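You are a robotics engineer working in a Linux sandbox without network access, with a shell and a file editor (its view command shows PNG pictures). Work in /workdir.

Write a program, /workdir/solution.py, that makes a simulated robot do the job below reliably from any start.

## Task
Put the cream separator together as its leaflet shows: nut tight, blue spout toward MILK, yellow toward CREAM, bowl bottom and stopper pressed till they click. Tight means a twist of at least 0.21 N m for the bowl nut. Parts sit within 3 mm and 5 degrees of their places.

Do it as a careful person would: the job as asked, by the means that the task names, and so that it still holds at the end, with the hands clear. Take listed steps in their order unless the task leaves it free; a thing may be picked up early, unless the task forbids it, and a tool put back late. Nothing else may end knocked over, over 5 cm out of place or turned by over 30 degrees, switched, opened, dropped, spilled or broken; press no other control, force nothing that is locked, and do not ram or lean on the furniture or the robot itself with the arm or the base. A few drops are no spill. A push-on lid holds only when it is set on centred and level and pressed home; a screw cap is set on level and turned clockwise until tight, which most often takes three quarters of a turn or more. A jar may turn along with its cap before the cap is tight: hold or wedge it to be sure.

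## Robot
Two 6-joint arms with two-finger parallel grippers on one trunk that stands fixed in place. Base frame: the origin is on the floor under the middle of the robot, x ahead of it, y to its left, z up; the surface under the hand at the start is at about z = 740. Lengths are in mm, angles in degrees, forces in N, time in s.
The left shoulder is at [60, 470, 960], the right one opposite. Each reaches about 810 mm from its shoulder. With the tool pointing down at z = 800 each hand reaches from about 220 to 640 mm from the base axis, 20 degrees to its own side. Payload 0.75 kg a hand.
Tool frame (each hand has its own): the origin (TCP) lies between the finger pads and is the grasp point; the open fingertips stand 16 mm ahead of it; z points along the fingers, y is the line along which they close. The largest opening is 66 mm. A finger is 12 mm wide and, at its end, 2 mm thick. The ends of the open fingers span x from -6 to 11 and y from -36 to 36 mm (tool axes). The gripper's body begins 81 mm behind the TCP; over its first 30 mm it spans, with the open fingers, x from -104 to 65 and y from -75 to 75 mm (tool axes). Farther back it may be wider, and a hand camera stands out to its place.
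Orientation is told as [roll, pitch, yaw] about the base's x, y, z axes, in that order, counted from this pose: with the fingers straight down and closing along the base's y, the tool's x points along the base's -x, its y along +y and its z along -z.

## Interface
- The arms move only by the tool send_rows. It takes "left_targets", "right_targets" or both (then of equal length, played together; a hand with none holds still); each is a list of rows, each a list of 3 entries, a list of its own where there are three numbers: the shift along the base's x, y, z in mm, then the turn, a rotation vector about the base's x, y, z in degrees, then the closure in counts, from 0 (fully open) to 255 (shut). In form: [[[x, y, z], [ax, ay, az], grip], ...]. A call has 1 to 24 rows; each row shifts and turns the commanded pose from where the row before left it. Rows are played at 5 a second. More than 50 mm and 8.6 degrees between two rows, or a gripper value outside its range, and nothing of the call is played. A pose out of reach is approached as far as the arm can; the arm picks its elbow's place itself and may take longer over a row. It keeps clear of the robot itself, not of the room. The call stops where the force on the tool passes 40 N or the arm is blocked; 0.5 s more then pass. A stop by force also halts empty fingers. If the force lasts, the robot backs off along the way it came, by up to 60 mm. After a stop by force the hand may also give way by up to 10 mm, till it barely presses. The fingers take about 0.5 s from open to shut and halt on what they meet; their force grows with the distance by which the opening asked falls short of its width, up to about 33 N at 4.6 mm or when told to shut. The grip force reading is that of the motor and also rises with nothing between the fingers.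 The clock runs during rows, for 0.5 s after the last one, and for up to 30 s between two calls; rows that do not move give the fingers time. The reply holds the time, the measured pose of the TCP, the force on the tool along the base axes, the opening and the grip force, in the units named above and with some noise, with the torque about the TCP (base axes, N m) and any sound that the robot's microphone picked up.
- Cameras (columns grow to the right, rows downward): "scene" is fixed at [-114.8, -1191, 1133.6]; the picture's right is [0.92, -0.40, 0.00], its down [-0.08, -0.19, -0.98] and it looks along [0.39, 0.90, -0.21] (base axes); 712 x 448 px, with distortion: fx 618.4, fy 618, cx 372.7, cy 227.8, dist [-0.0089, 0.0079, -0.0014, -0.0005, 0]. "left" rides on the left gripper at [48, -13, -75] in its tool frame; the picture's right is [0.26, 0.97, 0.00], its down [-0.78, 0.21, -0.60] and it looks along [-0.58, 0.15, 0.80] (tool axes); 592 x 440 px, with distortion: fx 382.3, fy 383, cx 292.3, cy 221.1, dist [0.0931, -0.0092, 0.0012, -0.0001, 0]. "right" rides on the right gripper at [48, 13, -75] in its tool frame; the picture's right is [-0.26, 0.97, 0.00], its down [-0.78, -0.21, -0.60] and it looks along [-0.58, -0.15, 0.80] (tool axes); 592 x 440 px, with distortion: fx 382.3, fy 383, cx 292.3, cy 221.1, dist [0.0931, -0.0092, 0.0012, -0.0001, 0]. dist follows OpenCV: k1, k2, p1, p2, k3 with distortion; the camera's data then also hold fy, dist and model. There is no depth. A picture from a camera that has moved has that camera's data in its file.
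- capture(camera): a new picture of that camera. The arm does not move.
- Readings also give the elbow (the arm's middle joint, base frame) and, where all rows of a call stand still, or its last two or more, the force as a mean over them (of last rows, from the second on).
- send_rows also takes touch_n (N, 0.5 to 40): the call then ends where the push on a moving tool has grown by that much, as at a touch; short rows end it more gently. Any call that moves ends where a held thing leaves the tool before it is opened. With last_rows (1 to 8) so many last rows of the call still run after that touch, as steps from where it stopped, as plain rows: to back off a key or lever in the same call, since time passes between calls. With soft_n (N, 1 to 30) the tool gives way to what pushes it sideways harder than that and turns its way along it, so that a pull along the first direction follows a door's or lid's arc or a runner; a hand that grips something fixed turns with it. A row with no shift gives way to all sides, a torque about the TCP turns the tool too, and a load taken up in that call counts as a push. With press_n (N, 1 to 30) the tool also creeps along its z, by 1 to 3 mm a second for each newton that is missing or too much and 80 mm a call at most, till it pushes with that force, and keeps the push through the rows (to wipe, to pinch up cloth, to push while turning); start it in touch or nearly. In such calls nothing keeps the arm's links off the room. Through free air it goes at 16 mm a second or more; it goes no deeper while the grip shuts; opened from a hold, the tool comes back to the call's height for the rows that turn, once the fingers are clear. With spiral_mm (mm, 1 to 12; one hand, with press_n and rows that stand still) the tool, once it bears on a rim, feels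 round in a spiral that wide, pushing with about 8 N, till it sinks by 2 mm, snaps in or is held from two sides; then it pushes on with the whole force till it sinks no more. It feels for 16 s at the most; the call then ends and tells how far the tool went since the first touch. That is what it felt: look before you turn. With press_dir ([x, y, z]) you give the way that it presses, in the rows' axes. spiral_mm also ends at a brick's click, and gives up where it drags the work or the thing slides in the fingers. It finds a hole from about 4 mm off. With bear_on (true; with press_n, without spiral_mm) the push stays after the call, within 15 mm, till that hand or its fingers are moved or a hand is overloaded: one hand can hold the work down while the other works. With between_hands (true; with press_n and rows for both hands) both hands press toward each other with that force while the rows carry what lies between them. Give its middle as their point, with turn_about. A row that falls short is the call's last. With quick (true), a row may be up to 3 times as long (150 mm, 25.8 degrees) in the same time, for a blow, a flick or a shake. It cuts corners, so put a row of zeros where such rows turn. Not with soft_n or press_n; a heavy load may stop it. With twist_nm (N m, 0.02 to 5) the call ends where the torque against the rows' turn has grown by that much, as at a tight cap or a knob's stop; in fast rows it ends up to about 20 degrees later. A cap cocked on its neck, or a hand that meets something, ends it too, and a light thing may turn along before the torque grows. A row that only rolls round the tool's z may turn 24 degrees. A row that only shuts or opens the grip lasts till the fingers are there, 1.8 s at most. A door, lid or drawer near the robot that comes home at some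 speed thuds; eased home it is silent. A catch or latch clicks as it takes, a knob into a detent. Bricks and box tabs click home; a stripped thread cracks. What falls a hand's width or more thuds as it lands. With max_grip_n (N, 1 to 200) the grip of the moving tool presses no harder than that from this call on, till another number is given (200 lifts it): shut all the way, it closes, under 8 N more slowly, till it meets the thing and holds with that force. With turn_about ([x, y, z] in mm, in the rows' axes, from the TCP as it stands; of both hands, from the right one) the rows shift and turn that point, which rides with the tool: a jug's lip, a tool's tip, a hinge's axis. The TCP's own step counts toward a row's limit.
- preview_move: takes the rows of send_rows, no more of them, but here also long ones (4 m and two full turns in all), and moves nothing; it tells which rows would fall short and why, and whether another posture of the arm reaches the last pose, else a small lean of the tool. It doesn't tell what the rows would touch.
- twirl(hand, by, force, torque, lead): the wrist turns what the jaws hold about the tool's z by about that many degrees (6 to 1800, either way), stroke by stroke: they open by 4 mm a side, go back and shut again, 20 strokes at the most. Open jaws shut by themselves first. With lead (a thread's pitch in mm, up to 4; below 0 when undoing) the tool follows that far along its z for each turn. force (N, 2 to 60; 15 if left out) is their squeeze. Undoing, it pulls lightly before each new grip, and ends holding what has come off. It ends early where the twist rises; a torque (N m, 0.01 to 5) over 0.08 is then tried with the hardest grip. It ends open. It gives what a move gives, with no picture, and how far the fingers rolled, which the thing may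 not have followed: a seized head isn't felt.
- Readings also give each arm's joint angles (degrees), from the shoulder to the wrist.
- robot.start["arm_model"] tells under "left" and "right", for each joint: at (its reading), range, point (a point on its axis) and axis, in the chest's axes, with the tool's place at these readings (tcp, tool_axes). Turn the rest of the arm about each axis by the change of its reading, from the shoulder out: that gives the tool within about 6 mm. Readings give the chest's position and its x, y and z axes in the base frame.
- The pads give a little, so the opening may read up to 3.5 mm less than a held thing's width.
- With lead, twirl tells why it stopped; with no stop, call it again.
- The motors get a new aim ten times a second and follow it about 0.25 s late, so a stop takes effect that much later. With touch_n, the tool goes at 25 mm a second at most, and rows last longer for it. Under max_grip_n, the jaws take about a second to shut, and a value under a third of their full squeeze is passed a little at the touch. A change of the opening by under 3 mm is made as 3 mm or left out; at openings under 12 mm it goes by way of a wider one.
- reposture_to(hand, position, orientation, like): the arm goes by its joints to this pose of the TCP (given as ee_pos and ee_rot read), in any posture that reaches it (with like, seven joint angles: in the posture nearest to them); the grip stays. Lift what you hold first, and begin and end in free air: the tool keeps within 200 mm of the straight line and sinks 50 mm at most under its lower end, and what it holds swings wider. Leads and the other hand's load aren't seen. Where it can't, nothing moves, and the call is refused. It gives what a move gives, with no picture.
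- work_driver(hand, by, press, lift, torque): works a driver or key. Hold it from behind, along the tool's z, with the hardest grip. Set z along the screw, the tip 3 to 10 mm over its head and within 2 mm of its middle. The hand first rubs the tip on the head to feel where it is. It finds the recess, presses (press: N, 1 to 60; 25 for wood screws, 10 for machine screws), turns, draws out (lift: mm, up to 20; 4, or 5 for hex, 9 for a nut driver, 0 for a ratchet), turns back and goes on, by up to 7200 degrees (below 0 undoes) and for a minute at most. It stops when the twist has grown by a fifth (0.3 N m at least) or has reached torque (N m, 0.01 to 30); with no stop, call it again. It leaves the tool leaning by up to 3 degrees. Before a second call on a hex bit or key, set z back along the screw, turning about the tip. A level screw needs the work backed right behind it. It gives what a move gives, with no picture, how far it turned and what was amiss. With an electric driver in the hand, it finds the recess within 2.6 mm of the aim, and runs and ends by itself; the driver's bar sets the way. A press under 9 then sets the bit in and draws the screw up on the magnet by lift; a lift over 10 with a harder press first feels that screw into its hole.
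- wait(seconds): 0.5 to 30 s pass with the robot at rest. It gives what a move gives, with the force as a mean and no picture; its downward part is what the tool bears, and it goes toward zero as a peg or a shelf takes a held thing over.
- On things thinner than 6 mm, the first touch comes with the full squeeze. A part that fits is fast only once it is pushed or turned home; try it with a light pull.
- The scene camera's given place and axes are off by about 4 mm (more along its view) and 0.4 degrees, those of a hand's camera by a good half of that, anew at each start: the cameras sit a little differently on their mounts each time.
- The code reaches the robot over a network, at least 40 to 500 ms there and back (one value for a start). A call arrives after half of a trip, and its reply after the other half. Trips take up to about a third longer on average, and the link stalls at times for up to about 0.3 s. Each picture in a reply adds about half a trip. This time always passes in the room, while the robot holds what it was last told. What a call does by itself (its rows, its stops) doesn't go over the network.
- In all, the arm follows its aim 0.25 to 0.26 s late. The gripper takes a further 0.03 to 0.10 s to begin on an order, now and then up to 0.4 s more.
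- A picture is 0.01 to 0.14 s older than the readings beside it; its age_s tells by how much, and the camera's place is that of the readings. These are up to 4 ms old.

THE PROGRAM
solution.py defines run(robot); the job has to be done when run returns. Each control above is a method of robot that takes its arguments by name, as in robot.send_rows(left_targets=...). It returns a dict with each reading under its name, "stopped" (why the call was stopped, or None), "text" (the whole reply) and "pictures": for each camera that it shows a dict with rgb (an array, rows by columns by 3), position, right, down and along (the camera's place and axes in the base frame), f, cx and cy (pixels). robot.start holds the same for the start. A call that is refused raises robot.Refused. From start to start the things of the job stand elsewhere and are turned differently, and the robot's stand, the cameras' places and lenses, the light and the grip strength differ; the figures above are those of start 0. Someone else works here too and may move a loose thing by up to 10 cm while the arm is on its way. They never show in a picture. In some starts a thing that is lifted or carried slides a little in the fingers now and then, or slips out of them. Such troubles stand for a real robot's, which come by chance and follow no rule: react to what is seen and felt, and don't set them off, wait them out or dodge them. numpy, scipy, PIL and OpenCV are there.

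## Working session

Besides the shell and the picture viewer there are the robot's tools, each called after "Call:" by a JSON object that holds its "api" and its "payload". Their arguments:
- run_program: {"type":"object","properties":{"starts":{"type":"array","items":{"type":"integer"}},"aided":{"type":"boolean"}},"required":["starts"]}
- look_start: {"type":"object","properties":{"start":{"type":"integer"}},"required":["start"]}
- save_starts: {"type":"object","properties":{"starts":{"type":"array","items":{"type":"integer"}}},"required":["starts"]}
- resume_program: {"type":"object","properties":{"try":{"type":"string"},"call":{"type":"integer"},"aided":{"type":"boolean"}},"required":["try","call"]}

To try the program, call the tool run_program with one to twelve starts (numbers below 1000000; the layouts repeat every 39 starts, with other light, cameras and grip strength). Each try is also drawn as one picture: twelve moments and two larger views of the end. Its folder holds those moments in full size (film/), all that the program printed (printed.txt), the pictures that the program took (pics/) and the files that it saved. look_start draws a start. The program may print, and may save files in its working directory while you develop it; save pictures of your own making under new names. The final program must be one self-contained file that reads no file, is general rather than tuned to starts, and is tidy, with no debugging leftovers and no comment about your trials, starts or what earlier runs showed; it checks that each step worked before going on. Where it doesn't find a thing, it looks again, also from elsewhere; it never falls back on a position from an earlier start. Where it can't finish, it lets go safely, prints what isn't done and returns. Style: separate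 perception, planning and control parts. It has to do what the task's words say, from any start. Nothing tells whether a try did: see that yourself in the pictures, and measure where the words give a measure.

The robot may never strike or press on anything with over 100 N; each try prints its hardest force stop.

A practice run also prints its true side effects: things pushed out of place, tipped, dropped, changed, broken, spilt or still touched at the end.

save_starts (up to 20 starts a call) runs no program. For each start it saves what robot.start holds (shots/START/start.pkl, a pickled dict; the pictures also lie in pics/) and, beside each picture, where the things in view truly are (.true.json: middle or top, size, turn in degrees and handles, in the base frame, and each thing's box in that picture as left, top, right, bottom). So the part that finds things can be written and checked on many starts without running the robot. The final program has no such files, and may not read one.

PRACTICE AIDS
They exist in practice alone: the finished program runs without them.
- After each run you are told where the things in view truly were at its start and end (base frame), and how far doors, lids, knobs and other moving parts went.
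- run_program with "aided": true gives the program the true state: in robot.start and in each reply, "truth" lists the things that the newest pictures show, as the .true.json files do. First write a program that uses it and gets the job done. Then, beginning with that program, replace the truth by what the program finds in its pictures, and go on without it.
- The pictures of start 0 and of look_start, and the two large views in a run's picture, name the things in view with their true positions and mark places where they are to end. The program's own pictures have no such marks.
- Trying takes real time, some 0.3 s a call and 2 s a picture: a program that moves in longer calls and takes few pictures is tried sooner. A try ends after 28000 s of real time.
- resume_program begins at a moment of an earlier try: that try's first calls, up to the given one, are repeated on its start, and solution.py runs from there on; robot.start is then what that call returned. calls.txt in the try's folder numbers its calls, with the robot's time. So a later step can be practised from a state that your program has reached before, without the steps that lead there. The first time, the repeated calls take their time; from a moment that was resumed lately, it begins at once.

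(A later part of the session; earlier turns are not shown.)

```bash
cd /workdir; wc -l src/*; cat src/10_geometry.py src/15_shapes.py
```

```text
   242 src/10_geometry.py
   137 src/15_shapes.py
   237 src/20_pictures.py
   376 src/25_scene.py
   434 src/30_planning.py
    65 src/35_job.py
   203 src/50_control.py
   623 src/60_skills.py
  2317 total
import itertools
from dataclasses import dataclass, field
from functools import cache, cached_property

import cv2
import numpy as np
from scipy import fft, ndimage, special
from scipy.sparse.csgraph import dijkstra
from scipy.spatial.transform import Rotation

DEG = np.pi / 180
UP = np.array([0.0, 0.0, 1.0])
TABLE = 740.0
HANDS = ("right", "left")


class Trouble(Exception):
    """A step did not work out; the text says what was seen or felt."""


# ======================================================================================
# Geometry: poses are 4 x 4 matrices in mm, angles are radians
# ======================================================================================

def unit(v):
    return v / np.maximum(np.linalg.norm(v, axis=-1, keepdims=True), 1e-12)


def turn(axis, angle):
    """Rotation about coordinate axis 0, 1 or 2; the angle may be an array."""
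    angle = np.asarray(angle, float)
    i, j = (axis + 1) % 3, (axis + 2) % 3
    m = np.zeros(angle.shape + (4, 4))
    m[..., axis, axis] = m[..., 3, 3] = 1
    m[..., i, i] = m[..., j, j] = np.cos(angle)
    m[..., j, i] = np.sin(angle)
    m[..., i, j] = -m[..., j, i]
    return m


def pose(position=(0, 0, 0), rotation=None):
    m = np.eye(4)
    m[:3, 3] = position
    if rotation is not None:
        m[:3, :3] = rotation[:3, :3]
    return m


def shift(x=0.0, y=0.0, z=0.0):
    return pose((x, y, z))


def from_rotvec(v):
    return Rotation.from_rotvec(v).as_matrix()


def to_rotvec(m):
    return Rotation.from_matrix(m[..., :3, :3]).as_rotvec()


def small_pose(twist):
    return pose(twist[:3], from_rotvec(twist[3:]))


def inverse(m):
    return np.linalg.inv(m)


def apply(m, points):
    return points @ np.swapaxes(m[..., :3, :3], -1, -2) + (m[:3, 3] if m.ndim == 2 else m[..., None, :3, 3])


def nudged(m, twist):
    """The pose shifted, and turned about its own origin, along the outer axes; the twist may be a stack."""
    twist = np.asarray(twist, float)
    moved = np.tile(m, twist.shape[:-1] + (1, 1))
    moved[..., :3, :3] = from_rotvec(twist[..., 3:]) @ m[:3, :3]
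    moved[..., :3, 3] += twist[..., :3]
    return moved


def twist_grid(x=0, y=0, z=0, about_x=0, about_y=0, about_z=0):
    """All twists that combine the given values."""
    return np.stack(np.meshgrid(x, y, z, about_x, about_y, about_z), axis=-1).reshape(-1, 6).astype(float)


def spread(across, up, tilt, spin=0.001):
    """The size of a twist's six parts, from mm and degrees."""
    return np.array([across, across, up, tilt * DEG, tilt * DEG, spin * DEG])


def steps(reach, step):
    return np.arange(-round(reach / step), round(reach / step) + 1) * step


def difference(a, b):
    """The twist that nudges b onto a."""
    return np.r_[a[:3, 3] - b[:3, 3], to_rotvec(a[:3, :3] @ b[:3, :3].T)]


def aimed(m, axis):
    """The pose turned the shortest way so that its z lies along the axis."""
    normal = np.cross(m[:3, 2], axis)
    angle = np.arctan2(np.linalg.norm(normal), m[:3, 2] @ axis)
    return nudged(m, np.r_[0, 0, 0, unit(normal) * angle])


def lean(m):
    return np.arccos(np.clip(m[2, 2], -1, 1))


def heading(v):
    return np.arctan2(v[1], v[0])


def wrap(angle):
    return (angle + np.pi) % (2 * np.pi) - np.pi


def orthonormal(m):
    u, _, v = np.linalg.svd(m)
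    return u @ v


def pointing_down(yaw=0.0, tilt=0.0):
    """A hand that faces along yaw, with its fingers tilted from straight down towards that side."""
    return turn(2, yaw) @ turn(1, np.pi - tilt)


# ======================================================================================
# Arm model
# ======================================================================================

FINGERTIPS = shift(4.0, 0.0, 16.0)


class ArmModel:
    """Kinematics of one arm: as its motors read it, and corrected by what its camera has seen.

    The hand frame has the tool's axes and its origin midway between the fingertips' ends. The errors are:
    shift (3) and tilt (2) of the arm's foot, joint zeros (6), sag of three joints, and the hand's seat (6).
    """

    SPREAD = np.r_[8, 8, 6, np.array([0.6, 0.6, 0.7, 1, 1, 2.5, 2.5, 2.5, 0.3, 0.3, 0.3]) * DEG,
                   0.7, 0.7, 0.7, np.full(3, 0.3 * DEG)]
    SAGGING = [1, 2, 4]

    def __init__(self, description, chest):
        points = np.array(description["point"]) + chest
        upper = points[3] - points[1]
        self.shoulder = points[1]
        self.upper = np.linalg.norm(upper)
        self.fore = np.linalg.norm(points[5] - points[3])
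        self.tool = np.linalg.norm(description["tcp"] + chest - points[5])
        ahead = unit((points[5] - points[1]) * [1, 1, 0])
        self.crank = np.arctan2(upper @ ahead, upper[2]) - description["at"][1] * DEG
        self.limits = np.delete(np.array(description["range"]), 2, axis=0) * DEG
        self.errors = np.zeros(len(self.SPREAD))

    def frames(self, q):
        """The frames of the six joints and of the tool, as read."""
        waist = pose(self.shoulder) @ turn(2, q[..., 0])
        shoulder = waist @ turn(1, q[..., 1])
        upper = shift(self.upper * np.sin(self.crank), 0, self.upper * np.cos(self.crank))
        elbow = shoulder @ upper @ turn(1, q[..., 2])
        forearm = elbow @ shift(z=self.fore) @ turn(2, q[..., 3])
        wrist = forearm @ turn(1, q[..., 4])
        flange = wrist @ turn(2, q[..., 5])
        return waist, shoulder, elbow, forearm, wrist, flange, flange @ shift(z=self.tool)

    def read_pose(self, q):
        return self.frames(q)[-1]

    def read_joints(self, tool):
        """Joint angles for tool poses, with the elbow up and the wrist bent down; NaN out of reach."""
        wrist = tool[..., :3, 3] - self.tool * tool[..., :3, 2] - self.shoulder
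        out, span = np.hypot(wrist[..., 0], wrist[..., 1]), np.linalg.norm(wrist, axis=-1)
        slope = np.arctan2(out, wrist[..., 2])
        with np.errstate(invalid="ignore"):
            upper = slope - np.arccos((span ** 2 + self.upper ** 2 - self.fore ** 2) / (2 * span * self.upper))
            fore = slope + np.arccos((span ** 2 + self.fore ** 2 - self.upper ** 2) / (2 * span * self.fore))
        waist = np.arctan2(wrist[..., 1], wrist[..., 0])
        m = turn(1, -fore) @ turn(2, -waist) @ tool
        return np.stack([waist, upper - self.crank, fore - upper + self.crank,
                         np.arctan2(m[..., 1, 2], m[..., 0, 2]), np.arccos(np.clip(m[..., 2, 2], -1, 1)),
                         np.arctan2(m[..., 2, 1], -m[..., 2, 0])], axis=-1)

    def loads(self, q):
        """Gravity's torque on shoulder, elbow and wrist, each as a share of about its largest."""
        upper, fore = np.sin(q[..., 1] + self.crank), q[..., 1] + q[..., 2]
        hand = np.sin(fore) * np.cos(q[..., 4]) + np.cos(fore) * np.sin(q[..., 4]) * np.cos(q[..., 3])
        return np.stack([upper + 0.65 * np.sin(fore) + 0.15 * hand, np.sin(fore) + 0.25 * hand, hand], axis=-1)

    def _slack(self, q):
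        slack = np.zeros(q.shape) + self.errors[5:11]
        slack[..., self.SAGGING] += self.errors[11:14] * self.loads(q)
        return slack

    def _ends(self):
        foot = pose(self.shoulder) @ small_pose(np.r_[self.errors[:5], 0]) @ pose(-self.shoulder)
        return foot, FINGERTIPS @ small_pose(self.errors[14:])

    def hand_pose(self, q):
        """Where the hand truly is at these readings."""
        foot, seat = self._ends()
        return foot @ self.read_pose(q + self._slack(q)) @ seat

    def joints(self, hand):
        """The readings at which the hand is truly at these poses."""
        foot, seat = self._ends()
        q = self.read_joints(inverse(foot) @ hand @ inverse(seat))
        return q - self._slack(q)

    def joint_twists(self, q):
        """Per joint: the motion of the point at the base frame's origin, and the turn, per radian."""
        frames = self.frames(q)
        axes = np.stack([f[..., :3, k] for f, k in zip(frames, (2, 1, 1, 2, 1, 2))], axis=-2)
        points = np.stack([f[..., :3, 3] for f in frames[:6]], axis=-2)
        return np.concatenate([np.cross(points, axes), axes], axis=-1)

    def jacobian(self, q, point):
        twists = self.joint_twists(q)
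        return np.c_[twists[:, :3] + np.cross(twists[:, 3:], point), twists[:, 3:]].T

    def error_twists(self, q):
        """The same for each of the model's errors, for a stack of postures."""
        joints, hand = self.joint_twists(q + self._slack(q)), self.hand_pose(q)
        twists = np.zeros((len(q), len(self.errors), 6))
        twists[:, :3, :3] = np.eye(3)
        twists[:, 3:5] = np.c_[np.cross(self.shoulder, np.eye(3)[:2]), np.eye(3)[:2]]
        twists[:, 5:11] = joints
        twists[:, 11:14] = joints[:, self.SAGGING] * self.loads(q)[..., None]
        axes = np.swapaxes(hand[:, :3, :3], 1, 2)
        twists[:, 14:17, :3] = axes
        twists[:, 17:] = np.concatenate([np.cross(hand[:, None, :3, 3], axes), axes], axis=-1)
        return twists

    def room(self, q):
        """The least angle left to a joint's end, to the stretched elbow or to the straight wrist."""
        low, high = self.limits.T.copy()
        low[2], low[4] = self.crank + 8 * DEG, 8 * DEG
        return np.nan_to_num(np.minimum(q - low, high - q).min(axis=-1), nan=-1.0)


# ======================================================================================
# The parts' shapes
# ======================================================================================

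def top_edges(block):
    """The two long edges and the outer end of a block's top."""
    x0, x1, y0, y1, _, top0, top1 = block
    corners = [(x0, y0, top0), (x1, y0, top1), (x1, y1, top1), (x0, y1, top0)]
    return list(zip(corners, corners[1:]))


class Shape:
    """A body of revolution about z, with blocks that stand out from it.

    The outline runs (radius, height) up the inside and down the outside. Soft corners show no edge in a picture.
    A block is (from x, to x, from y, to y, bottom, top at the first x, top at the second x).
    """

    def __init__(self, outline=(), soft=(), blocks=(), edges=()):
        self.outline = np.array(list(outline) + list(outline[:1]), float).reshape(-1, 2)
        self.rims = [corner for corner in outline if corner[0] > 0 and corner not in soft]
        self.blocks = list(blocks)
        self.edges = np.array(list(edges) + [e for block in blocks for e in top_edges(block)], float)
        self.radius = max([r for r, _ in outline] + [np.hypot(b[1], b[3]) for b in blocks], default=0.0)
        self.height = max([z for _, z in outline] + [b[5] for b in blocks], default=0.0)

    def hides(self, points, eye):
        """Whether the round body lies between each point and the eye."""
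        ray = unit(eye - points)
        start, run = self.outline[:-1], np.diff(self.outline, axis=0)
        flat = run[:, 1] == 0
        aa, ab, bb = ((u[:, :2] * v[:, :2]).sum(1, keepdims=True)
                      for u, v in ((ray, ray), (ray, points), (points, points)))
        slope = run[:, 0] / np.where(flat, 1, run[:, 1])
        radius, growth = start[:, 0] + slope * (points[:, 2:] - start[:, 1]), slope * ray[:, 2:]
        a, b, c = aa - growth ** 2, ab - radius * growth, bb - radius ** 2
        with np.errstate(all="ignore"):
            t = (start[:, 1] - points[:, 2:]) / ray[:, 2:]
            share = (np.sqrt(aa * t * t + 2 * ab * t + bb) - start[:, 0]) / run[:, 0]
            hit = flat & (t > 0.6) & (share > 0) & (share < 1)
            root = np.sqrt(b * b - a * c)
            for t in ((root - b) / a, (-root - b) / a):
                share = (points[:, 2:] + t * ray[:, 2:] - start[:, 1]) / run[:, 1]
                hit |= ~flat & (t > 0.6) & (share > 0) & (share < 1) & (root > 0.5 * np.abs(a))
        return hit.any(axis=1)

    def contour(self, eye, step, rims=True, edges=True):
        """Points and directions, about a step apart, of the edges that show from the eye."""
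        points, directions, lines = [np.zeros((0, 3))], [np.zeros((0, 3))], list(self.edges) if edges else []
        if rims:
            for r, z in self.rims:
                angles = np.linspace(0, 2 * np.pi, max(12, int(2 * np.pi * r / step)), endpoint=False)
                points.append(np.c_[r * np.cos(angles), r * np.sin(angles), np.full(len(angles), z)])
                directions.append(np.c_[-np.sin(angles), np.cos(angles), 0 * angles])
            for (r0, z0), (r1, z1) in zip(self.outline, self.outline[1:]):
                if z0 - z1 > 2:
                    grazing = (r0 + (r1 - r0) * (eye[2] - z0) / (z1 - z0)) / max(np.hypot(*eye[:2]), 1e-6)
                    if abs(grazing) < 1:
                        lines += [apply(turn(2, heading(eye) + side * np.arccos(grazing)),
                                        np.array([[r0, 0, z0], [r1, 0, z1]])) for side in (-1, 1)]
        for a, b in lines:
            count = max(2, int(np.linalg.norm(b - a) / step))
            points.append(a + (np.arange(count)[:, None] + 0.5) / count * (b - a))
            directions.append(np.tile(unit(b - a), (count, 1)))
        points, directions = np.vstack(points), np.vstack(directions)
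        seen = ~self.hides(points, eye)
        return points[seen], directions[seen]

    def distance(self, points):
        """How far points are from the body; below zero inside it."""
        nearest = np.full(points.shape[:-1], np.inf)
        if len(self.outline):
            place = np.stack([np.hypot(points[..., 0], points[..., 1]), points[..., 2] + self.MARGIN])
            cells = np.clip(np.rint(place / self.CELL).astype(int).T, 0, np.array(self._field.shape) - 1).T
            nearest = self._field[cells[0], cells[1]] + np.abs(place - cells * self.CELL).max(axis=0)
        for x0, x1, y0, y1, bottom, *tops in self.blocks:
            corners = np.array([[x0, y0, bottom], [x1, y1, max(tops)]])
            beyond = np.maximum(corners.min(axis=0) - points, points - corners.max(axis=0))
            nearest = np.minimum(nearest, np.linalg.norm(np.maximum(beyond, 0), axis=-1)
                                 + np.minimum(beyond.max(axis=-1), 0))
        return nearest

    CELL, MARGIN = 0.25, 40.0

    @cached_property
    def _field(self):
        solid = np.zeros((int((self.radius + self.MARGIN) / self.CELL),
                          int((self.height + 2 * self.MARGIN) / self.CELL)), np.uint8)
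        cv2.fillPoly(solid, [np.rint((self.outline[:, ::-1] + [self.MARGIN, 0]) / self.CELL).astype(np.int32)], 1)
        return self.CELL * (ndimage.distance_transform_edt(1 - solid) - ndimage.distance_transform_edt(solid))


def spout_shape(height):
    return Shape([(51.5, height - 11), (45.8, height - 11), (45.8, height), (49.1, height), (50.1, height - 7),
                  (54.9, height - 7), (54.9, 0), (51.5, 0)],
                 blocks=[(55, 102, -11, 11, height - 35, height - 15, height - 20)])


SHAPES = {
    "base": Shape([(0, 83), (3, 83), (5.7, 78.8), (5.7, 68.9), (11.9, 68.9), (11.9, 66), (48, 66), (50.1, 61.7),
                   (50.1, 57.9), (55.9, 57.9), (55.9, 51.9), (49.9, 51.9), (49.9, 8), (59.9, 8), (59.9, 0), (0, 0)],
                  soft=[(50.1, 61.7)], blocks=[(60, 78, -12, 12, 0, 6, 6), (-60, -78, -12, 12, 0, 6, 6)]),
    "bottom": Shape([(0, 92), (4.9, 92), (5.8, 89), (5.8, 76.2), (8, 76.2), (9.9, 72), (9.9, 35), (13.5, 35),
                     (13.5, 19), (35.8, 19), (37.7, 16), (37.7, 8), (43, 8), (43, 0), (0, 0)]),
    "ring": Shape([(38.3, 0), (38.3, 4.8), (43.4, 4.8), (43.4, 0)]),
    "disc": Shape([(10.4, 14), (10.4, 22), (13.5, 22), (13.5, 14), (17, 14), (32.9, 0), (30.8, 0)]),
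    "hood": Shape([(10.6, 57), (10.6, 65), (18, 65), (18, 54.3), (41.9, 33.9), (41.9, 0), (38.6, 0), (38.6, 31)]),
    "nut": Shape([(6.1, 0), (6.1, 14), (15.8, 14), (15.8, 0)]),
    "blue": spout_shape(65),
    "yellow": spout_shape(53),
    "chamber": Shape([(4.7, 0), (4.7, 12.9), (25.4, 12.9), (25.4, 39), (27.1, 39), (28.5, 12.9), (55, 12.9), (55, 0)]),
    "float": Shape([(0, 24), (5.9, 24), (5.9, 9.7), (22, 9.7), (22, 0), (0, 0)]),
    "can": Shape([(6.4, 0), (6.4, 26.5), (8.9, 29.8), (11, 29.8), (11, 15.8), (39.9, 15.8), (62.4, 41), (62.4, 78),
                  (64.9, 78), (64.9, 42.9), (42.6, 15.4), (34.1, 11), (34.1, 0)],
                 soft=[(62.4, 41), (64.9, 42.9), (42.6, 15.4)]),
    "stopper": Shape([(0, 88), (7.8, 88), (9.2, 86.5), (9.2, 68), (4, 68), (4, 19), (10.7, 19), (10.7, 15.7),
                      (6, 15.7), (6, 3), (4.5, 0), (0, 0)], soft=[(9.2, 86.5), (6, 3)]),
    "holder": Shape([(6.6, 0), (6.6, 22), (24, 22), (24, 0)]),
    "leaflet": Shape(blocks=[(15 * k, 195, -215, 215, 0, 30 * k + 25, 30 * k + 25) for k in range(9)]),
    "rest": Shape([(0, 8), (60, 8), (60, 0), (0, 0)]),
}


def finger_shape(opening):
    """The fingers' edges that stand out against the background, in the hand frame."""
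    edges = np.array([[(5.4, 2.9, -1.5), (11.8, 15.9, -32.7)], [(2.9, 0, 0), (-4.1, -0.1, -0.3)],
                      [(-5.7, 0.2, -3), (-24.5, 5.4, -55)]]) + [0, opening / 2, 0]
    return Shape(edges=[edge * [1, side, 1] for side in (-1, 1) for edge in edges])


def finger_corners(opening):
    """For each finger, the corners of its tip and of its root, in the hand frame."""
    tip = [(-4.6, 0, 0), (4.6, 0, 0), (4.6, 2, 0), (-4.6, 2, 0)]
    root = [(-26.7, 6, -61), (18.6, 0, -66), (18.6, 29.8, -66), (-26.7, 25, -61)]
    return np.array([(np.array([tip, root]) + [0, opening / 2, 0]) * [1, side, 1] for side in (-1, 1)])
```

```bash
cd /workdir; cat src/20_pictures.py
```

```text
# ======================================================================================
# Perception: one picture
# ======================================================================================

def camera_pose(data):
    return pose(data["position"], orthonormal(np.array([data["right"], data["down"], data["along"]]).T))


def sample(image, pixels):
    """The image's values at places between its pixels."""
    flat = np.nan_to_num(pixels.reshape(-1, 2)).astype(np.float32)
    sheet = np.resize(flat, (len(flat) // 1024 + 1, 1024, 2))
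    values = cv2.remap(image, sheet, None, cv2.INTER_LINEAR, borderMode=cv2.BORDER_CONSTANT)
    return values.reshape(-1, *image.shape[2:])[:len(flat)].reshape(*pixels.shape[:-1], *image.shape[2:])


def grain(tone, usable, blur):
    """Per pixel: how clear an edge is there, up to 1, times the cosine and sine of twice its normal's angle."""
    dx, dy = cv2.Sobel(tone, -1, 1, 0) / 8, cv2.Sobel(tone, -1, 0, 1) / 8
    tensor = np.dstack([(dx * dx - dy * dy).sum(2), 2 * (dx * dy).sum(2)])
    tensor *= (usable / (np.linalg.norm(tensor, axis=2) + 25))[..., None]
    return cv2.GaussianBlur(tensor, (0, 0), blur)


class Camera:
    """A hand camera: its lens, its place as the robot tells it, and its true place in the hand frame."""

    def __init__(self, model, data, tool):
        self.model = model
        self.focal, self.centre = np.array([data["f"], data["fy"]]), np.array([data["cx"], data["cy"]])
        self.distortion = data["dist"]
        self.told = inverse(tool) @ camera_pose(data)
        self.mount = inverse(FINGERTIPS) @ self.told

    def pixels(self, points):
        """Where points of the camera's frame show in the picture."""
        k1, k2, p1, p2, _ = self.distortion
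        depth = np.maximum(points[..., 2], 1.0)
        x, y = points[..., 0] / depth, points[..., 1] / depth
        r = np.minimum(x * x + y * y, 3)
        k = 1 + k1 * r + k2 * r * r
        return np.stack([x * k + 2 * p1 * x * y + p2 * (r + 2 * x * x),
                         y * k + 2 * p2 * x * y + p1 * (r + 2 * y * y)], axis=-1) * self.focal + self.centre

    def find_mount(self, pictures):
        """Sets the camera's place by the fingers, in the mean of pictures that were taken with one opening."""
        mean = Picture(self, np.mean([p.rgb for p in pictures], axis=0), pictures[0].q, None)
        hand, fingers = self.model.hand_pose(mean.q), finger_shape(pictures[0].opening)
        found = mean.fit(fingers, hand, spread(3, 3, 0.3, 0.3), twist_grid(*[steps(13, 1)] * 3))
        if found is None or found.support < 0.5:
            raise Trouble("a hand camera doesn't show its fingers")
        self.mount = inverse(found.relative)


@dataclass
class Sighting:
    """A shape's pose as one picture shows it, with the weight of that along the base frame's axes."""
    camera: Camera
    q: np.ndarray
    relative: np.ndarray
    weight: np.ndarray
    support: float
    share: float
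    colour: np.ndarray = None

    @property
    def in_hand(self):
        return self.camera.mount @ self.relative

    @property
    def pose(self):
        return self.camera.model.hand_pose(self.q) @ self.in_hand


class Picture:
    def __init__(self, camera, rgb, q, opening):
        self.camera, self.rgb, self.q, self.opening = camera, rgb.astype(np.float32), q, opening
        self.tone = cv2.GaussianBlur(16 * np.sqrt(self.rgb + 8), (0, 0), 0.7)

    @classmethod
    def read(cls, camera, data, opening):
        q = camera.model.read_joints(camera_pose(data) @ inverse(camera.told))
        return cls(camera, data["rgb"], q, opening)

    @property
    def eye(self):
        return self.camera.model.hand_pose(self.q) @ self.camera.mount

    @cached_property
    def usable(self):
        """1 where neither the fingers nor the picture's border are."""
        mask = np.ones(self.rgb.shape[:2], np.uint8)
        if self.opening is not None:
            for tip, root in apply(inverse(self.camera.mount), finger_corners(self.opening)):
                corners = np.concatenate([tip + (root - tip) * s for s in np.linspace(0, 1, 12)])
                pixels = self.camera.pixels(corners[corners[:, 2] > 8])
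                cv2.fillConvexPoly(mask, cv2.convexHull(np.rint(pixels).astype(np.int32)), 0)
        return cv2.erode(mask, np.ones((7, 7)), borderValue=0).astype(np.float32)

    @cached_property
    def grain(self):
        return grain(self.tone, self.usable, 1.2)

    def pixels(self, points):
        return self.camera.pixels(apply(inverse(self.eye), points))

    def shows(self, points, others=()):
        """Which points are in the picture and not behind a finger or one of the other things."""
        eye = self.eye[:3, 3]
        seen = sample(self.usable, self.pixels(points)) > 0.5
        for other in others:
            if seen.any():
                local = inverse(other.pose)
                seen[seen] = ~other.shape.hides(apply(local, points[seen]), apply(local, eye))
        return seen

    def _trace(self, points, directions, relative):
        """Pixels and edge normals of a contour, for one or many poses in the camera's frame."""
        pixels = self.camera.pixels(apply(relative, points))
        along = unit(self.camera.pixels(apply(relative, points + 0.2 * directions)) - pixels)
        return pixels, along[..., ::-1] * [1, -1]

    def agreement(self, points, directions, poses):
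        """For each pose, how well the picture's edges run along the contour."""
        if len(poses) > 500:
            return np.concatenate([self.agreement(points, directions, half) for half in np.array_split(poses, 2)])
        pixels, normals = self._trace(points, directions, inverse(self.eye) @ poses)
        field = sample(self.grain, pixels)
        x, y = normals[..., 0], normals[..., 1]
        return (field[..., 0] * (x * x - y * y) + field[..., 1] * 2 * x * y).mean(axis=-1)

    def _edges(self, pixels, normals, window):
        """The offset along each normal, and the clearness, of the best edge within the window."""
        offsets = np.arange(-window - 1, window + 1.01, 0.5)
        line, along = pixels[:, None] + offsets[:, None] * normals[:, None], normals[:, None, ::-1] * [1, -1]
        left, middle, right = (sample(self.tone, line + k * along) for k in (-1, 0, 1))
        profile = (left + middle + right) / 3
        slope = np.linalg.norm(profile[:, 2:] - profile[:, :-2], axis=2)
        before, here, after = slope[:, :-2], slope[:, 1:-1], slope[:, 2:]
        sideways = np.linalg.norm(right - left, axis=2)[:, 2:-2] / 2
        clear = ((here >= after) & (here > before)) * here ** 2 / (here ** 2 + 4 * sideways ** 2 + 36)
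        best = np.arange(len(pixels)), (clear * np.exp(-2 * (offsets[2:-2] / window) ** 2)).argmax(axis=1)
        peak = 0.25 * (before - after)[best] / np.minimum((before - 2 * here + after)[best], -1e-6)
        return offsets[2:-2][best[1]] + np.clip(peak, -0.5, 0.5), clear[best]

    def contour(self, shape, at, spacing, others=None, **which):
        """The shape's contour with points some pixels apart, and the share of it that the picture shows."""
        eye = apply(inverse(at), self.eye[:3, 3])
        step = spacing * np.linalg.norm(eye - [0, 0, shape.height / 2]) / self.camera.focal[0]
        points, directions = shape.contour(eye, step, **which)
        seen = self.shows(apply(at, points), others or ())
        if others is None:
            return points, directions, seen.mean()
        return points[seen], directions[seen], seen.mean()

    def fit(self, shape, guess, spread, tries=None, others=(), **which):
        """Lays a shape's contour on the picture's edges, from the best of the tried twists of the guess.

        The spread says how far the truth may be from that. Returns None where too little is in view.
        """
        if tries is not None:
            points, directions, _ = self.contour(shape, guess, 9, **which)
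            poses = nudged(guess, tries)
            guess = poses[self.agreement(points, directions, poses).argmax()]
        at, eye = guess, self.eye
        prior = np.diag(1 / np.square(spread))
        for windows in ((4, 4, 3), (3, 2.5, 2.5)):
            points, directions, share = self.contour(shape, at, 3, others, **which)
            if len(points) < 12:
                return None
            for window in windows:
                relative = inverse(eye) @ at
                pixels, normals = self._trace(points, directions, relative)
                offsets, clear = self._edges(pixels, normals, window)
                seen = apply(relative, points)
                scaled = normals * self.camera.focal / seen[:, 2:]
                push = np.c_[scaled, -(scaled * seen[:, :2]).sum(1) / seen[:, 2]] @ eye[:3, :3].T
                rows = np.c_[push, np.cross(points @ at[:3, :3].T, push)]
                trust = clear / (1 + (offsets / (0.22 * window)) ** 2)
                weight = rows.T @ (trust[:, None] * rows)
                pull = rows.T @ (trust * offsets) - prior @ difference(at, guess)
                at = nudged(at, np.linalg.solve(weight + prior, pull))
        support = float(np.mean(clear / (1 + (offsets / 0.9) ** 4)))
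        return Sighting(self.camera, self.q, inverse(eye) @ at, weight, support, share)

    def turned_to_fit(self, shape, at):
        """The pose, turned a little about its axis to where the shape's blocks show; None if they don't."""
        points, directions, _ = self.contour(shape, at, 3, (), rims=False)
        if len(points) < 20:
            return None
        poses = at @ turn(2, steps(20, 0.5) * DEG)
        scores = self.agreement(points, directions, poses)
        return poses[scores.argmax()] if scores.max() > np.median(scores) + 0.22 else None

    def colour(self, points, others=()):
        """The median colour at those of the points that the picture shows, or None."""
        points = points[self.shows(points, others)]
        return np.median(sample(self.rgb, self.pixels(points)), axis=0) if len(points) > 2 else None


class Plan:
    """A picture redrawn as its camera would see it if it looked straight down: level circles are round in it."""

    SIZE = 448

    def __init__(self, picture):
        eye = picture.eye
        self.eye, self.height = eye[:3, 3], eye[2, 3] - TABLE
        self.cell = self.height / 260
        middle = self.eye[:2] + eye[:2, 2] * self.height / max(-eye[2, 2], 0.5)
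        self.corner = middle - self.cell * self.SIZE / 2
        self.cells = np.dstack(np.meshgrid(*[np.arange(self.SIZE)] * 2)).astype(np.float32)
        self.pixels = picture.pixels(np.dstack([self.corner + self.cell * self.cells, np.full([self.SIZE] * 2, TABLE)]))
        field = grain(sample(picture.tone, self.pixels), sample(picture.usable, self.pixels), 0.8)
        across, down = np.meshgrid(*[2 * np.pi * fft.fftfreq(self.SIZE)] * 2)
        self.wave = np.hypot(across, down).astype(np.float32)
        self.spectrum = (fft.fft2(field[..., 0] + 1j * field[..., 1])
                         * np.exp(-2j * np.arctan2(down, across))).astype(np.complex64)

    def at_height(self, image, z):
        """An image of the plan, sampled where the points at height z above the table's cells show."""
        eye, scale = (self.eye[:2] - self.corner) / self.cell, self.height / (self.height - z)
        return sample(image, eye + (self.cells - eye) * scale)

    def circle(self, radius, z):
        """For each cell: how well the edges run along a circle at that height above it."""
        phase = np.arange(0, 4.5, 0.002) * radius * self.height / (self.height - z) / self.cell
        kernel = special.jv(2, phase).astype(np.float32)[np.rint(self.wave / 0.002).astype(int)]
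        return self.at_height(np.ascontiguousarray(-fft.ifft2(self.spectrum * kernel).real), z)

    def peaks(self, score, least, count):
        """The places of a score's highest peaks."""
        rows, columns = np.nonzero((score == cv2.dilate(score, np.ones((15, 15)))) & (score > least))
        best = np.argsort(-score[rows, columns])[:count]
        return self.corner + self.cell * np.c_[columns, rows][best]
```

```bash
cd /workdir; cat src/25_scene.py
```

```text
# ======================================================================================
# Perception: finding the parts, and the arms' errors with them
# ======================================================================================

@dataclass(frozen=True)
class Kind:
    """How a thing is known: by its clearest circles, and by the colour along one more; each is (radius, height)."""
    count: int
    circles: tuple
    paint: tuple
    colour: object = lambda r, g, b: True
    support: float = 0.55


KINDS = {
    "base": Kind(1, ((48, 66), (50.1, 57.9), (55.9, 57.9), (11.9, 68.9)), (53, 58), lambda r, g, b: b < r),
    "bottom": Kind(1, ((35.8, 19), (37.7, 16), (43, 8), (43, 0)), (25, 19), lambda r, g, b: g > 0.7 * r),
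    "ring": Kind(1, ((38.3, 9.3), (43.4, 9.3)), (41, 4.9), lambda r, g, b: g < 0.6 * r),
    "disc": Kind(4, ((32.9, 0), (13.5, 22), (10.4, 22)), (26, 6.3)),
    "hood": Kind(1, ((41.9, 33.9), (18, 65), (10.6, 65)), (31, 43.5), lambda r, g, b: g > 0.65 * r),
    "nut": Kind(1, ((15.8, 14), (6.1, 14)), (11, 14)),
    "blue": Kind(1, ((45.8, 65), (49.1, 65), (54.9, 58)), (52.5, 58), lambda r, g, b: b > 0.95 * r),
    "yellow": Kind(1, ((45.8, 53), (49.1, 53), (54.9, 46)), (52.5, 46), lambda r, g, b: b < 0.8 * g and g > 0.65 * r),
    "chamber": Kind(1, ((55, 12.9), (27.1, 39), (25.4, 39)), (42, 13), lambda r, g, b: b > 0.45 * r),
    "float": Kind(1, ((22, 9.7), (22, 0), (5.9, 24)), (15, 9.8), lambda r, g, b: g < 0.62 * r),
    "can": Kind(1, ((64.9, 78), (62.4, 78)), (25, 16)),
    "holder": Kind(1, ((24, 22), (6.6, 22)), (15, 22), lambda r, g, b: g > 0.58 * r),
    "stopper": Kind(1, (), (9.3, 78), lambda r, g, b: r < 130, support=0.46),
}

ALL_ROUND = np.arange(0, 360, 0.75) * DEG
KNOB = 78.0
STOPPER_RESTS = ((9.5, 91.3), (17.0, 84.5))
LYING_STOPPER = Shape(edges=[[(x0 - KNOB, side * r0, 0), (x1 - KNOB, side * r1, 0)] for side in (-1, 1)
                             for r0, x0, r1, x1 in ((9.2, 87, 9.2, 68), (4, 66, 4, 21), (6, 14, 6, 4), (0, 88, 8, 88))])


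def circle_points(radius, z, count=24):
    angles = np.linspace(0, 2 * np.pi, count, endpoint=False)
    return np.c_[radius * np.cos(angles), radius * np.sin(angles), np.full(count, z)]


def axis_difference(a, b):
    """The twist that nudges b's origin and axis onto a's."""
    return np.concatenate([a[..., :3, 3] - b[..., :3, 3], np.cross(b[..., :3, 2], a[..., :3, 2])], axis=-1)


class Thing:
    """A thing at one place, with what is known of that place beforehand and the sightings of it there."""

    def __init__(self, kind, at, doubt):
        self.kind, self.shape = kind, SHAPES[kind]
        self.pose, self.anchor, self.doubt = at, at, doubt
        self.sightings = []
        self.votes = np.zeros(len(ALL_ROUND))
        self.placed = False

    @classmethod
    def on_table(cls, kind, at):
        if kind == "stopper":
            level = aimed(at, unit(at[:3, 2] * [1, 1, 0]))
            return cls(kind, pose(np.r_[at[:2, 3], TABLE + 10], level), spread(50, 3, 5, 20))
        upright = pose(np.r_[at[:2, 3], TABLE + (4.5 if kind == "ring" else 0)], aimed(at, UP))
        return cls(kind, upright, spread(50, 5, 1) if kind == "ring" else spread(50, 0.1, 0.05))

    @property
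    def place(self):
        return self.pose[:3, 3]

    @property
    def evidence(self):
        return np.inf if self.placed else sum((seen.support - 0.4) * seen.share for seen in self.sightings)

    @property
    def paleness(self):
        """Blue over red: low for brass, high for steel."""
        return np.median([seen.colour[2] / seen.colour[0] for seen in self.sightings if seen.colour is not None])

    def shown_in(self, picture):
        return any(seen.q is picture.q for seen in self.sightings)

    def orient(self, picture):
        """Turns the thing about its axis to where its blocks fit the pictures so far best."""
        poses = pose(self.place) @ turn(2, ALL_ROUND)
        points, directions = self.shape.contour(np.array([0, 0, 1e5]), 3, rims=False)
        self.votes += np.maximum(picture.agreement(points, directions, poses), 0) ** 2
        self.pose = poses[self.votes.argmax()]


def stopper_guesses(picture, plan):
    """Poses of a lying stopper whose knob would be one of the dark, colourless spots."""
    red, _, blue = cv2.split(cv2.GaussianBlur(picture.rgb, (0, 0), 1.5))
    dull = np.clip((190 - red - 2 * np.abs(red - blue)) / 70, 0, 1) * np.clip(6 * blue / (red + 1) - 1.6, 0, 1)
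    dull = plan.at_height(sample(dull * picture.usable, plan.pixels), 12)
    spot, around = (cv2.GaussianBlur(dull, (0, 0), size / plan.cell) for size in (4, 14))
    points, directions = LYING_STOPPER.contour(np.zeros(3), 4)
    tries = twist_grid(steps(6, 1.5), steps(6, 1.5), about_z=np.arange(0, 360, 2.5) * DEG)
    for place in plan.peaks(spot - around, 0.15, 4):
        poses = nudged(pose(np.r_[place, TABLE + 12]), tries)
        scores = picture.agreement(points, directions, poses)
        scores += 0.6 * sample(spot, (poses[:, :2, 3] - plan.corner) / plan.cell)
        for height, tilt in STOPPER_RESTS if scores.max() > 0.45 else ():
            knob = poses[scores.argmax()]
            knob = nudged(knob, np.r_[(knob[:3, 3] - plan.eye) * (12 - height) / plan.height, 0, 0, 0])
            yield from knob @ turn(2, steps(6, 3) * DEG) @ turn(1, tilt * DEG) @ shift(z=-KNOB)


def detect(picture, kinds, rough, known=()):
    """The things of these kinds that stand on the table in the picture, as (kind, sighting).

    With rough, the camera's pose is still some millimetres and degrees off.
    """
    plan, found = Plan(picture), []
    for kind in kinds:
        looks, shape = KINDS[kind], SHAPES[kind]
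        if kind == "stopper":
            guesses, doubt, tries = stopper_guesses(picture, plan), spread(5, 8, 3, 5) if rough else spread(5, 1.5, 1.5, 5), None
        else:
            score = np.mean([plan.circle(*circle) for circle in looks.circles], axis=0)
            guesses = [Thing.on_table(kind, pose(np.r_[place, 0])).pose
                       for place in plan.peaks(score, 0.17, looks.count + 2)]
            doubt = spread(5, 8, 3) if rough else spread(5, 5 if kind == "ring" else 1.5, 0.7)
        for guess in guesses:
            if kind != "stopper":
                ray = (guess[:3, 3] - plan.eye) / -plan.height
                tries = twist_grid(*[steps(1.5, 1.5)] * 2, steps(12 if rough else 4.5 * (kind == "ring"), 1.5))
                tries[:, :2] += tries[:, 2:3] * ray[:2]
            seen = picture.fit(shape, guess, doubt, tries, known, edges=False)
            if seen is not None and seen.support > looks.support:
                seen.colour = picture.colour(apply(seen.pose, circle_points(*looks.paint)))
                if seen.colour is not None and looks.colour(*seen.colour):
                    found.append((kind, seen))
    accepted, standing = [], list(known)
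    for kind, seen in sorted(found, key=lambda f: -f[1].support - 0.002 * SHAPES[f[0]].radius):
        points, _, share = picture.contour(SHAPES[kind], seen.pose, 6, standing, edges=False)
        points = apply(seen.pose, points)
        if share > 0.4 and all(np.percentile(other.shape.distance(apply(inverse(other.pose), points)), 10) > 0
                               for other in standing):
            accepted.append((kind, seen))
            standing.append(Thing(kind, seen.pose, None))
    return accepted


def ink_blueness(base, middle, pictures):
    """Above 0 for a blue word about this heading on the base's wall, below for a brown one, 0 if none is seen."""
    angles, heights = np.meshgrid(middle + steps(16, 0.25) * DEG, np.arange(19, 25.5, 0.25))
    word = base.place + np.dstack([50.1 * np.cos(angles), 50.1 * np.sin(angles), heights])
    outwards = np.array([np.cos(middle), np.sin(middle), 0])
    for picture in sorted(pictures, key=lambda p: -unit(p.eye[:3, 3] - word[0, 64]) @ outwards):
        if (unit(picture.eye[:3, 3] - word[0, 64]) @ outwards > 0.3
                and picture.shows(word[::5, ::8].reshape(-1, 3), [base]).mean() > 0.9):
            tones = np.log(sample(picture.rgb, picture.pixels(word)) + 5)
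            red, _, blue = cv2.split(tones - cv2.blur(tones, (31, 1)))
            if np.median(tones[..., 1] - tones[..., 0]) > -0.45 and red.std() > 0.05:
                return 1 - (red * blue).sum() / (red * red).sum()
    return 0.0


def milk_heading(base, pictures):
    """The way that the label's blue word, MILK, points: square to the line of the tabs. None if it isn't seen."""
    line = heading(base.pose[:3, 0])
    for front in (line, line + np.pi):
        inks = [ink_blueness(base, front + side * 26 * DEG, pictures) for side in (1, -1)]
        note("inks", front=front / DEG, inks=inks)
        if abs(inks[0] - inks[1]) > 0.35:
            return front + np.sign(inks[0] - inks[1]) * np.pi / 2
    return None


def find_held(picture, held):
    """Sights a part in the hand near its last pose there, or where it may have slid or swung to between the pads."""
    hand = picture.camera.model.hand_pose(picture.q)
    pads = hand @ shift(z=-6)
    slides = nudged(np.eye(4), np.vstack([twist_grid(steps(8, 1), 0, np.arange(-4, 11), 0, steps(24, 1.5) * DEG),
                                          twist_grid(0, 0, np.arange(-2, 7), steps(14, 1) * DEG, steps(9, 1.5) * DEG)]))
    poses = pads @ slides @ inverse(pads) @ held.pose
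    points, directions, _ = picture.contour(held.shape, held.pose, 12, (), edges=False)
    guesses = held.pose, poses[picture.agreement(points, directions, poses).argmax()]
    found = [picture.fit(held.shape, guess, spread(3, 3, 4, 0.01), twist_grid(*[steps(reach, 0.75)] * 3), edges=False)
             for guess, reach in zip(guesses, (3, 1.5))]
    scores = [0 if seen is None else seen.support - doubt for seen, doubt in zip(found, (0, 0.03))]
    seen = found[np.argmax(scores)]
    note("held", scores=np.array(scores), moved=seen and axis_difference(seen.pose, held.pose), draw=(picture, [(held.shape, seen.pose)] if seen else []))
    if max(scores) < 0.36:
        return None
    if held.shape.blocks and (turned := picture.turned_to_fit(held.shape, seen.pose)) is not None:
        note("held nozzle", off=difference(turned, held.pose))
        seen.relative = inverse(picture.eye) @ turned
    return seen


def find_leaflet(base, pictures):
    """The leaflet that stands behind the base, by its foot and its slanting sides."""
    at = pose(base.place + [200, 0, 0])
    for edges, tries in (([[(0, -170, 1), (0, 170, 1)]], twist_grid(steps(70, 2), about_z=steps(12, 0.5) * DEG)),
                         ([[(0, y, 1), (80, y, 158)] for y in (-210, 210)], twist_grid(y=steps(90, 2)))):
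        poses = nudged(at, tries)
        contour = Shape(edges=edges).contour(np.zeros(3), 8)
        at = poses[sum(np.maximum(picture.agreement(*contour, poses), 0) ** 2 for picture in pictures).argmax()]
    return Thing("leaflet", at, None)


class Scene:
    """What stands where. Every sighting also serves to work out the arms' errors.

    Former things no longer stand where they were sighted. Odds tell, over the table, where to look for a missing one.
    """

    FLOOR = np.diag(spread(0.2, 0.3, 0.25, 0.25) ** 2)
    GRID = twist_grid(np.arange(230, 760, 25), np.arange(-720, 460, 25), TABLE + 5)[:, :3]

    def __init__(self, cameras):
        self.cameras = cameras
        self.things = []
        self.former = []
        self.fixtures = []
        self.in_hand = None
        self.odds = np.ones(len(self.GRID))

    def all_of(self, kind):
        return [thing for thing in self.things if thing.kind == kind]

    def loose(self, kind):
        return [thing for thing in self.all_of(kind) if not thing.placed]

    def remove(self, thing):
        if thing in self.things:
            self.things.remove(thing)
            self.former.append(thing)

    def add_loose(self, thing):
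        thing.anchor, thing.doubt = thing.pose, spread(3, 3, 5)
        self.things.append(thing)

    def suspect(self, place):
        """Something has gone astray near this place."""
        distance = np.linalg.norm((self.GRID - place)[:, :2], axis=1)
        self.odds += 4 * np.exp(-(distance / 110) ** 2) + 0.5 * np.exp(-distance / 200)

    def likeliest_spot(self):
        """Among or near the known things, but not under one of them."""
        outline = self.outline()
        odds = self.odds * [np.exp(min(cv2.pointPolygonTest(outline, p[:2], True) + 30, 0) / 25) for p in self.GRID]
        for thing in self.things + self.fixtures:
            local = apply(inverse(thing.pose), self.GRID)
            covered = np.linalg.norm(local[:, :2], axis=1) < thing.shape.outline[:, 0].max(initial=0) + 10
            odds[(covered & (thing.kind != "stopper")) | (thing.shape.distance(local) < 10)] = 0
        distance = np.linalg.norm(self.GRID[:, None] - self.GRID, axis=2)
        return self.GRID[(np.exp(-(distance / 45) ** 2) @ odds).argmax()]

    def outline(self):
        """The hull of all places where things have stood."""
        return cv2.convexHull(np.array([thing.place[:2] for thing in self.things + self.former], np.float32))

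    def rule_out(self, spot):
        self.odds *= 1 - 0.7 * np.exp(-(np.linalg.norm(self.GRID - spot, axis=1) / 60) ** 2)

    def _expected(self, kind):
        return KINDS[kind].count - (kind == self.in_hand)

    def missing(self):
        return [kind for kind in KINDS if len(self.all_of(kind)) < self._expected(kind)]

    def _keep_best(self):
        self.things = [thing for kind in KINDS
                       for thing in sorted(self.all_of(kind), key=lambda t: -t.evidence)[:self._expected(kind)]]

    def _take_in(self, picture, kinds, rough=False):
        """Adds the things of these kinds that the picture shows."""
        known = [thing for thing in self.things if thing.placed or thing.kind not in kinds]
        for kind, seen in detect(picture, kinds, rough, known):
            near = [thing for thing in self.loose(kind)
                    if np.linalg.norm((thing.place - seen.pose[:3, 3])[:2]) < (45 if rough else 10)]
            if not near:
                near.append(Thing.on_table(kind, seen.pose))
                self.things += near
            if not near[0].shown_in(picture):
                near[0].sightings.append(seen)

    def _sight(self, picture, thing, held):
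        """Fits a thing near where it is thought to be; None where it is out of view."""
        middle = apply(inverse(picture.eye) @ thing.pose, np.array([0, 0, thing.shape.height / 2]))
        if not (40 < middle[2] < 450 and np.hypot(*middle[:2]) < middle[2] + thing.shape.radius):
            return None
        others = [other for other in [*self.things, *held] if other is not thing
                  and np.linalg.norm(other.place - thing.place) < 350]
        seen = picture.fit(thing.shape, thing.pose, spread(3, 2, 1, 3), twist_grid(*[steps(3, 0.75)] * 2), others,
                           edges=False)
        if seen is not None:
            seen.colour = picture.colour(apply(seen.pose, circle_points(*KINDS[thing.kind].paint)), others)
        return seen

    def _note_view(self, picture):
        """Takes from a picture which way nozzles and tabs point, and which parts of the table have been seen."""
        for thing in self.things:
            if thing.shape.blocks and thing.shown_in(picture):
                thing.orient(picture)
        near = np.linalg.norm(self.GRID - picture.eye[:3, 3], axis=1) < 480
        seen = picture.shows(self.GRID[near], self.things)
        around = np.mean([picture.shows(self.GRID[near] + off) for off in circle_points(40, 10, 8)], axis=0)
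        self.odds[near] *= 1 - 0.85 * seen * around ** 4

    def survey(self, pictures):
        """Finds all things anew: first roughly, then with the arms' errors known from that."""
        for rough in (True, False):
            self.things = []
            for picture in pictures:
                self._take_in(picture, KINDS, rough)
            self._keep_best()
            self.adjust(12)
        for picture in pictures:
            self._note_view(picture)

    def update(self, picture, held=()):
        """Sights the known things, drops those that should show in the picture but don't, and adds missing ones."""
        for thing in [thing for thing in self.things if thing.sightings or not thing.placed]:
            seen = self._sight(picture, thing, held)
            if seen is not None and seen.share > 0.15 and seen.support > KINDS[thing.kind].support - 0.07:
                thing.sightings.append(seen)
            elif seen is not None and seen.share > 0.6 and seen.support < 0.33 and not thing.placed:
                note("gone", kind=thing.kind, s=seen.support, share=seen.share, draw=(picture, [(thing.shape, thing.pose)]))
                self.remove(thing)
                self.suspect(thing.place)
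        if self.missing():
            self._take_in(picture, self.missing())
            self._keep_best()
        self.adjust()
        self._note_view(picture)

    def renew(self, thing):
        """The thing, moved to its last sighting if the earlier ones don't agree with that."""
        seen = thing.sightings[-1]
        if np.linalg.norm(axis_difference(seen.pose, thing.pose) * [1, 1, 0, 40, 40, 0]) < 2:
            return thing
        moved = Thing(thing.kind, aimed(pose(seen.pose[:3, 3], thing.pose), seen.pose[:3, 2]), thing.doubt)
        moved.anchor, moved.sightings, moved.votes = thing.anchor, [thing.sightings.pop()], thing.votes
        self.remove(thing)
        self.things.append(moved)
        self.adjust()
        return moved

    def adjust(self, rounds=4):
        """Fits the arms' errors and the things' poses to all sightings."""
        things = [thing for thing in self.things + self.former if thing.sightings]
        size = len(ArmModel.SPREAD)
        first = size * len(self.cameras)
        prior = 1 / np.concatenate([ArmModel.SPREAD] * len(self.cameras) + [t.doubt for t in things]) ** 2
        for done in range(rounds):
            normal = np.diag(prior)
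            pull = -prior * np.concatenate([camera.model.errors for camera in self.cameras]
                                           + [axis_difference(t.pose, t.anchor) for t in things])
            for n, camera in enumerate(self.cameras):
                pairs = [(k, seen) for k, thing in enumerate(things) for seen in thing.sightings
                         if seen.camera is camera]
                if not pairs:
                    continue
                q = np.array([seen.q for _, seen in pairs])
                poses = camera.model.hand_pose(q) @ np.array([seen.in_hand for _, seen in pairs])
                twists = camera.model.error_twists(q)
                twists[..., :3] += np.cross(twists[..., 3:], poses[:, None, :3, 3])
                for (k, seen), at, twist in zip(pairs, poses, twists):
                    miss = axis_difference(at, things[k].pose)
                    weight = seen.weight @ np.linalg.inv(3 * np.eye(6) + self.FLOOR @ seen.weight)
                    weight = weight / (1 + miss @ weight @ miss / (12 * 3.0 ** max(rounds - 5 - done, 0)))
                    rows = np.c_[twist.T, -np.eye(6)]
                    columns = np.r_[n * size:(n + 1) * size, first + 6 * k:first + 6 * k + 6]
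                    normal[np.ix_(columns, columns)] += rows.T @ weight @ rows
                    pull[columns] -= rows.T @ weight @ miss
            step = np.linalg.solve(normal, pull)
            for camera, change in zip(self.cameras, step[:first].reshape(-1, size)):
                camera.model.errors += change
            for thing, change in zip(things, step[first:].reshape(-1, 6)):
                axis = thing.pose[:3, 2]
                thing.pose = nudged(thing.pose, np.r_[change[:3], change[3:] - (change[3:] @ axis) * axis])
```

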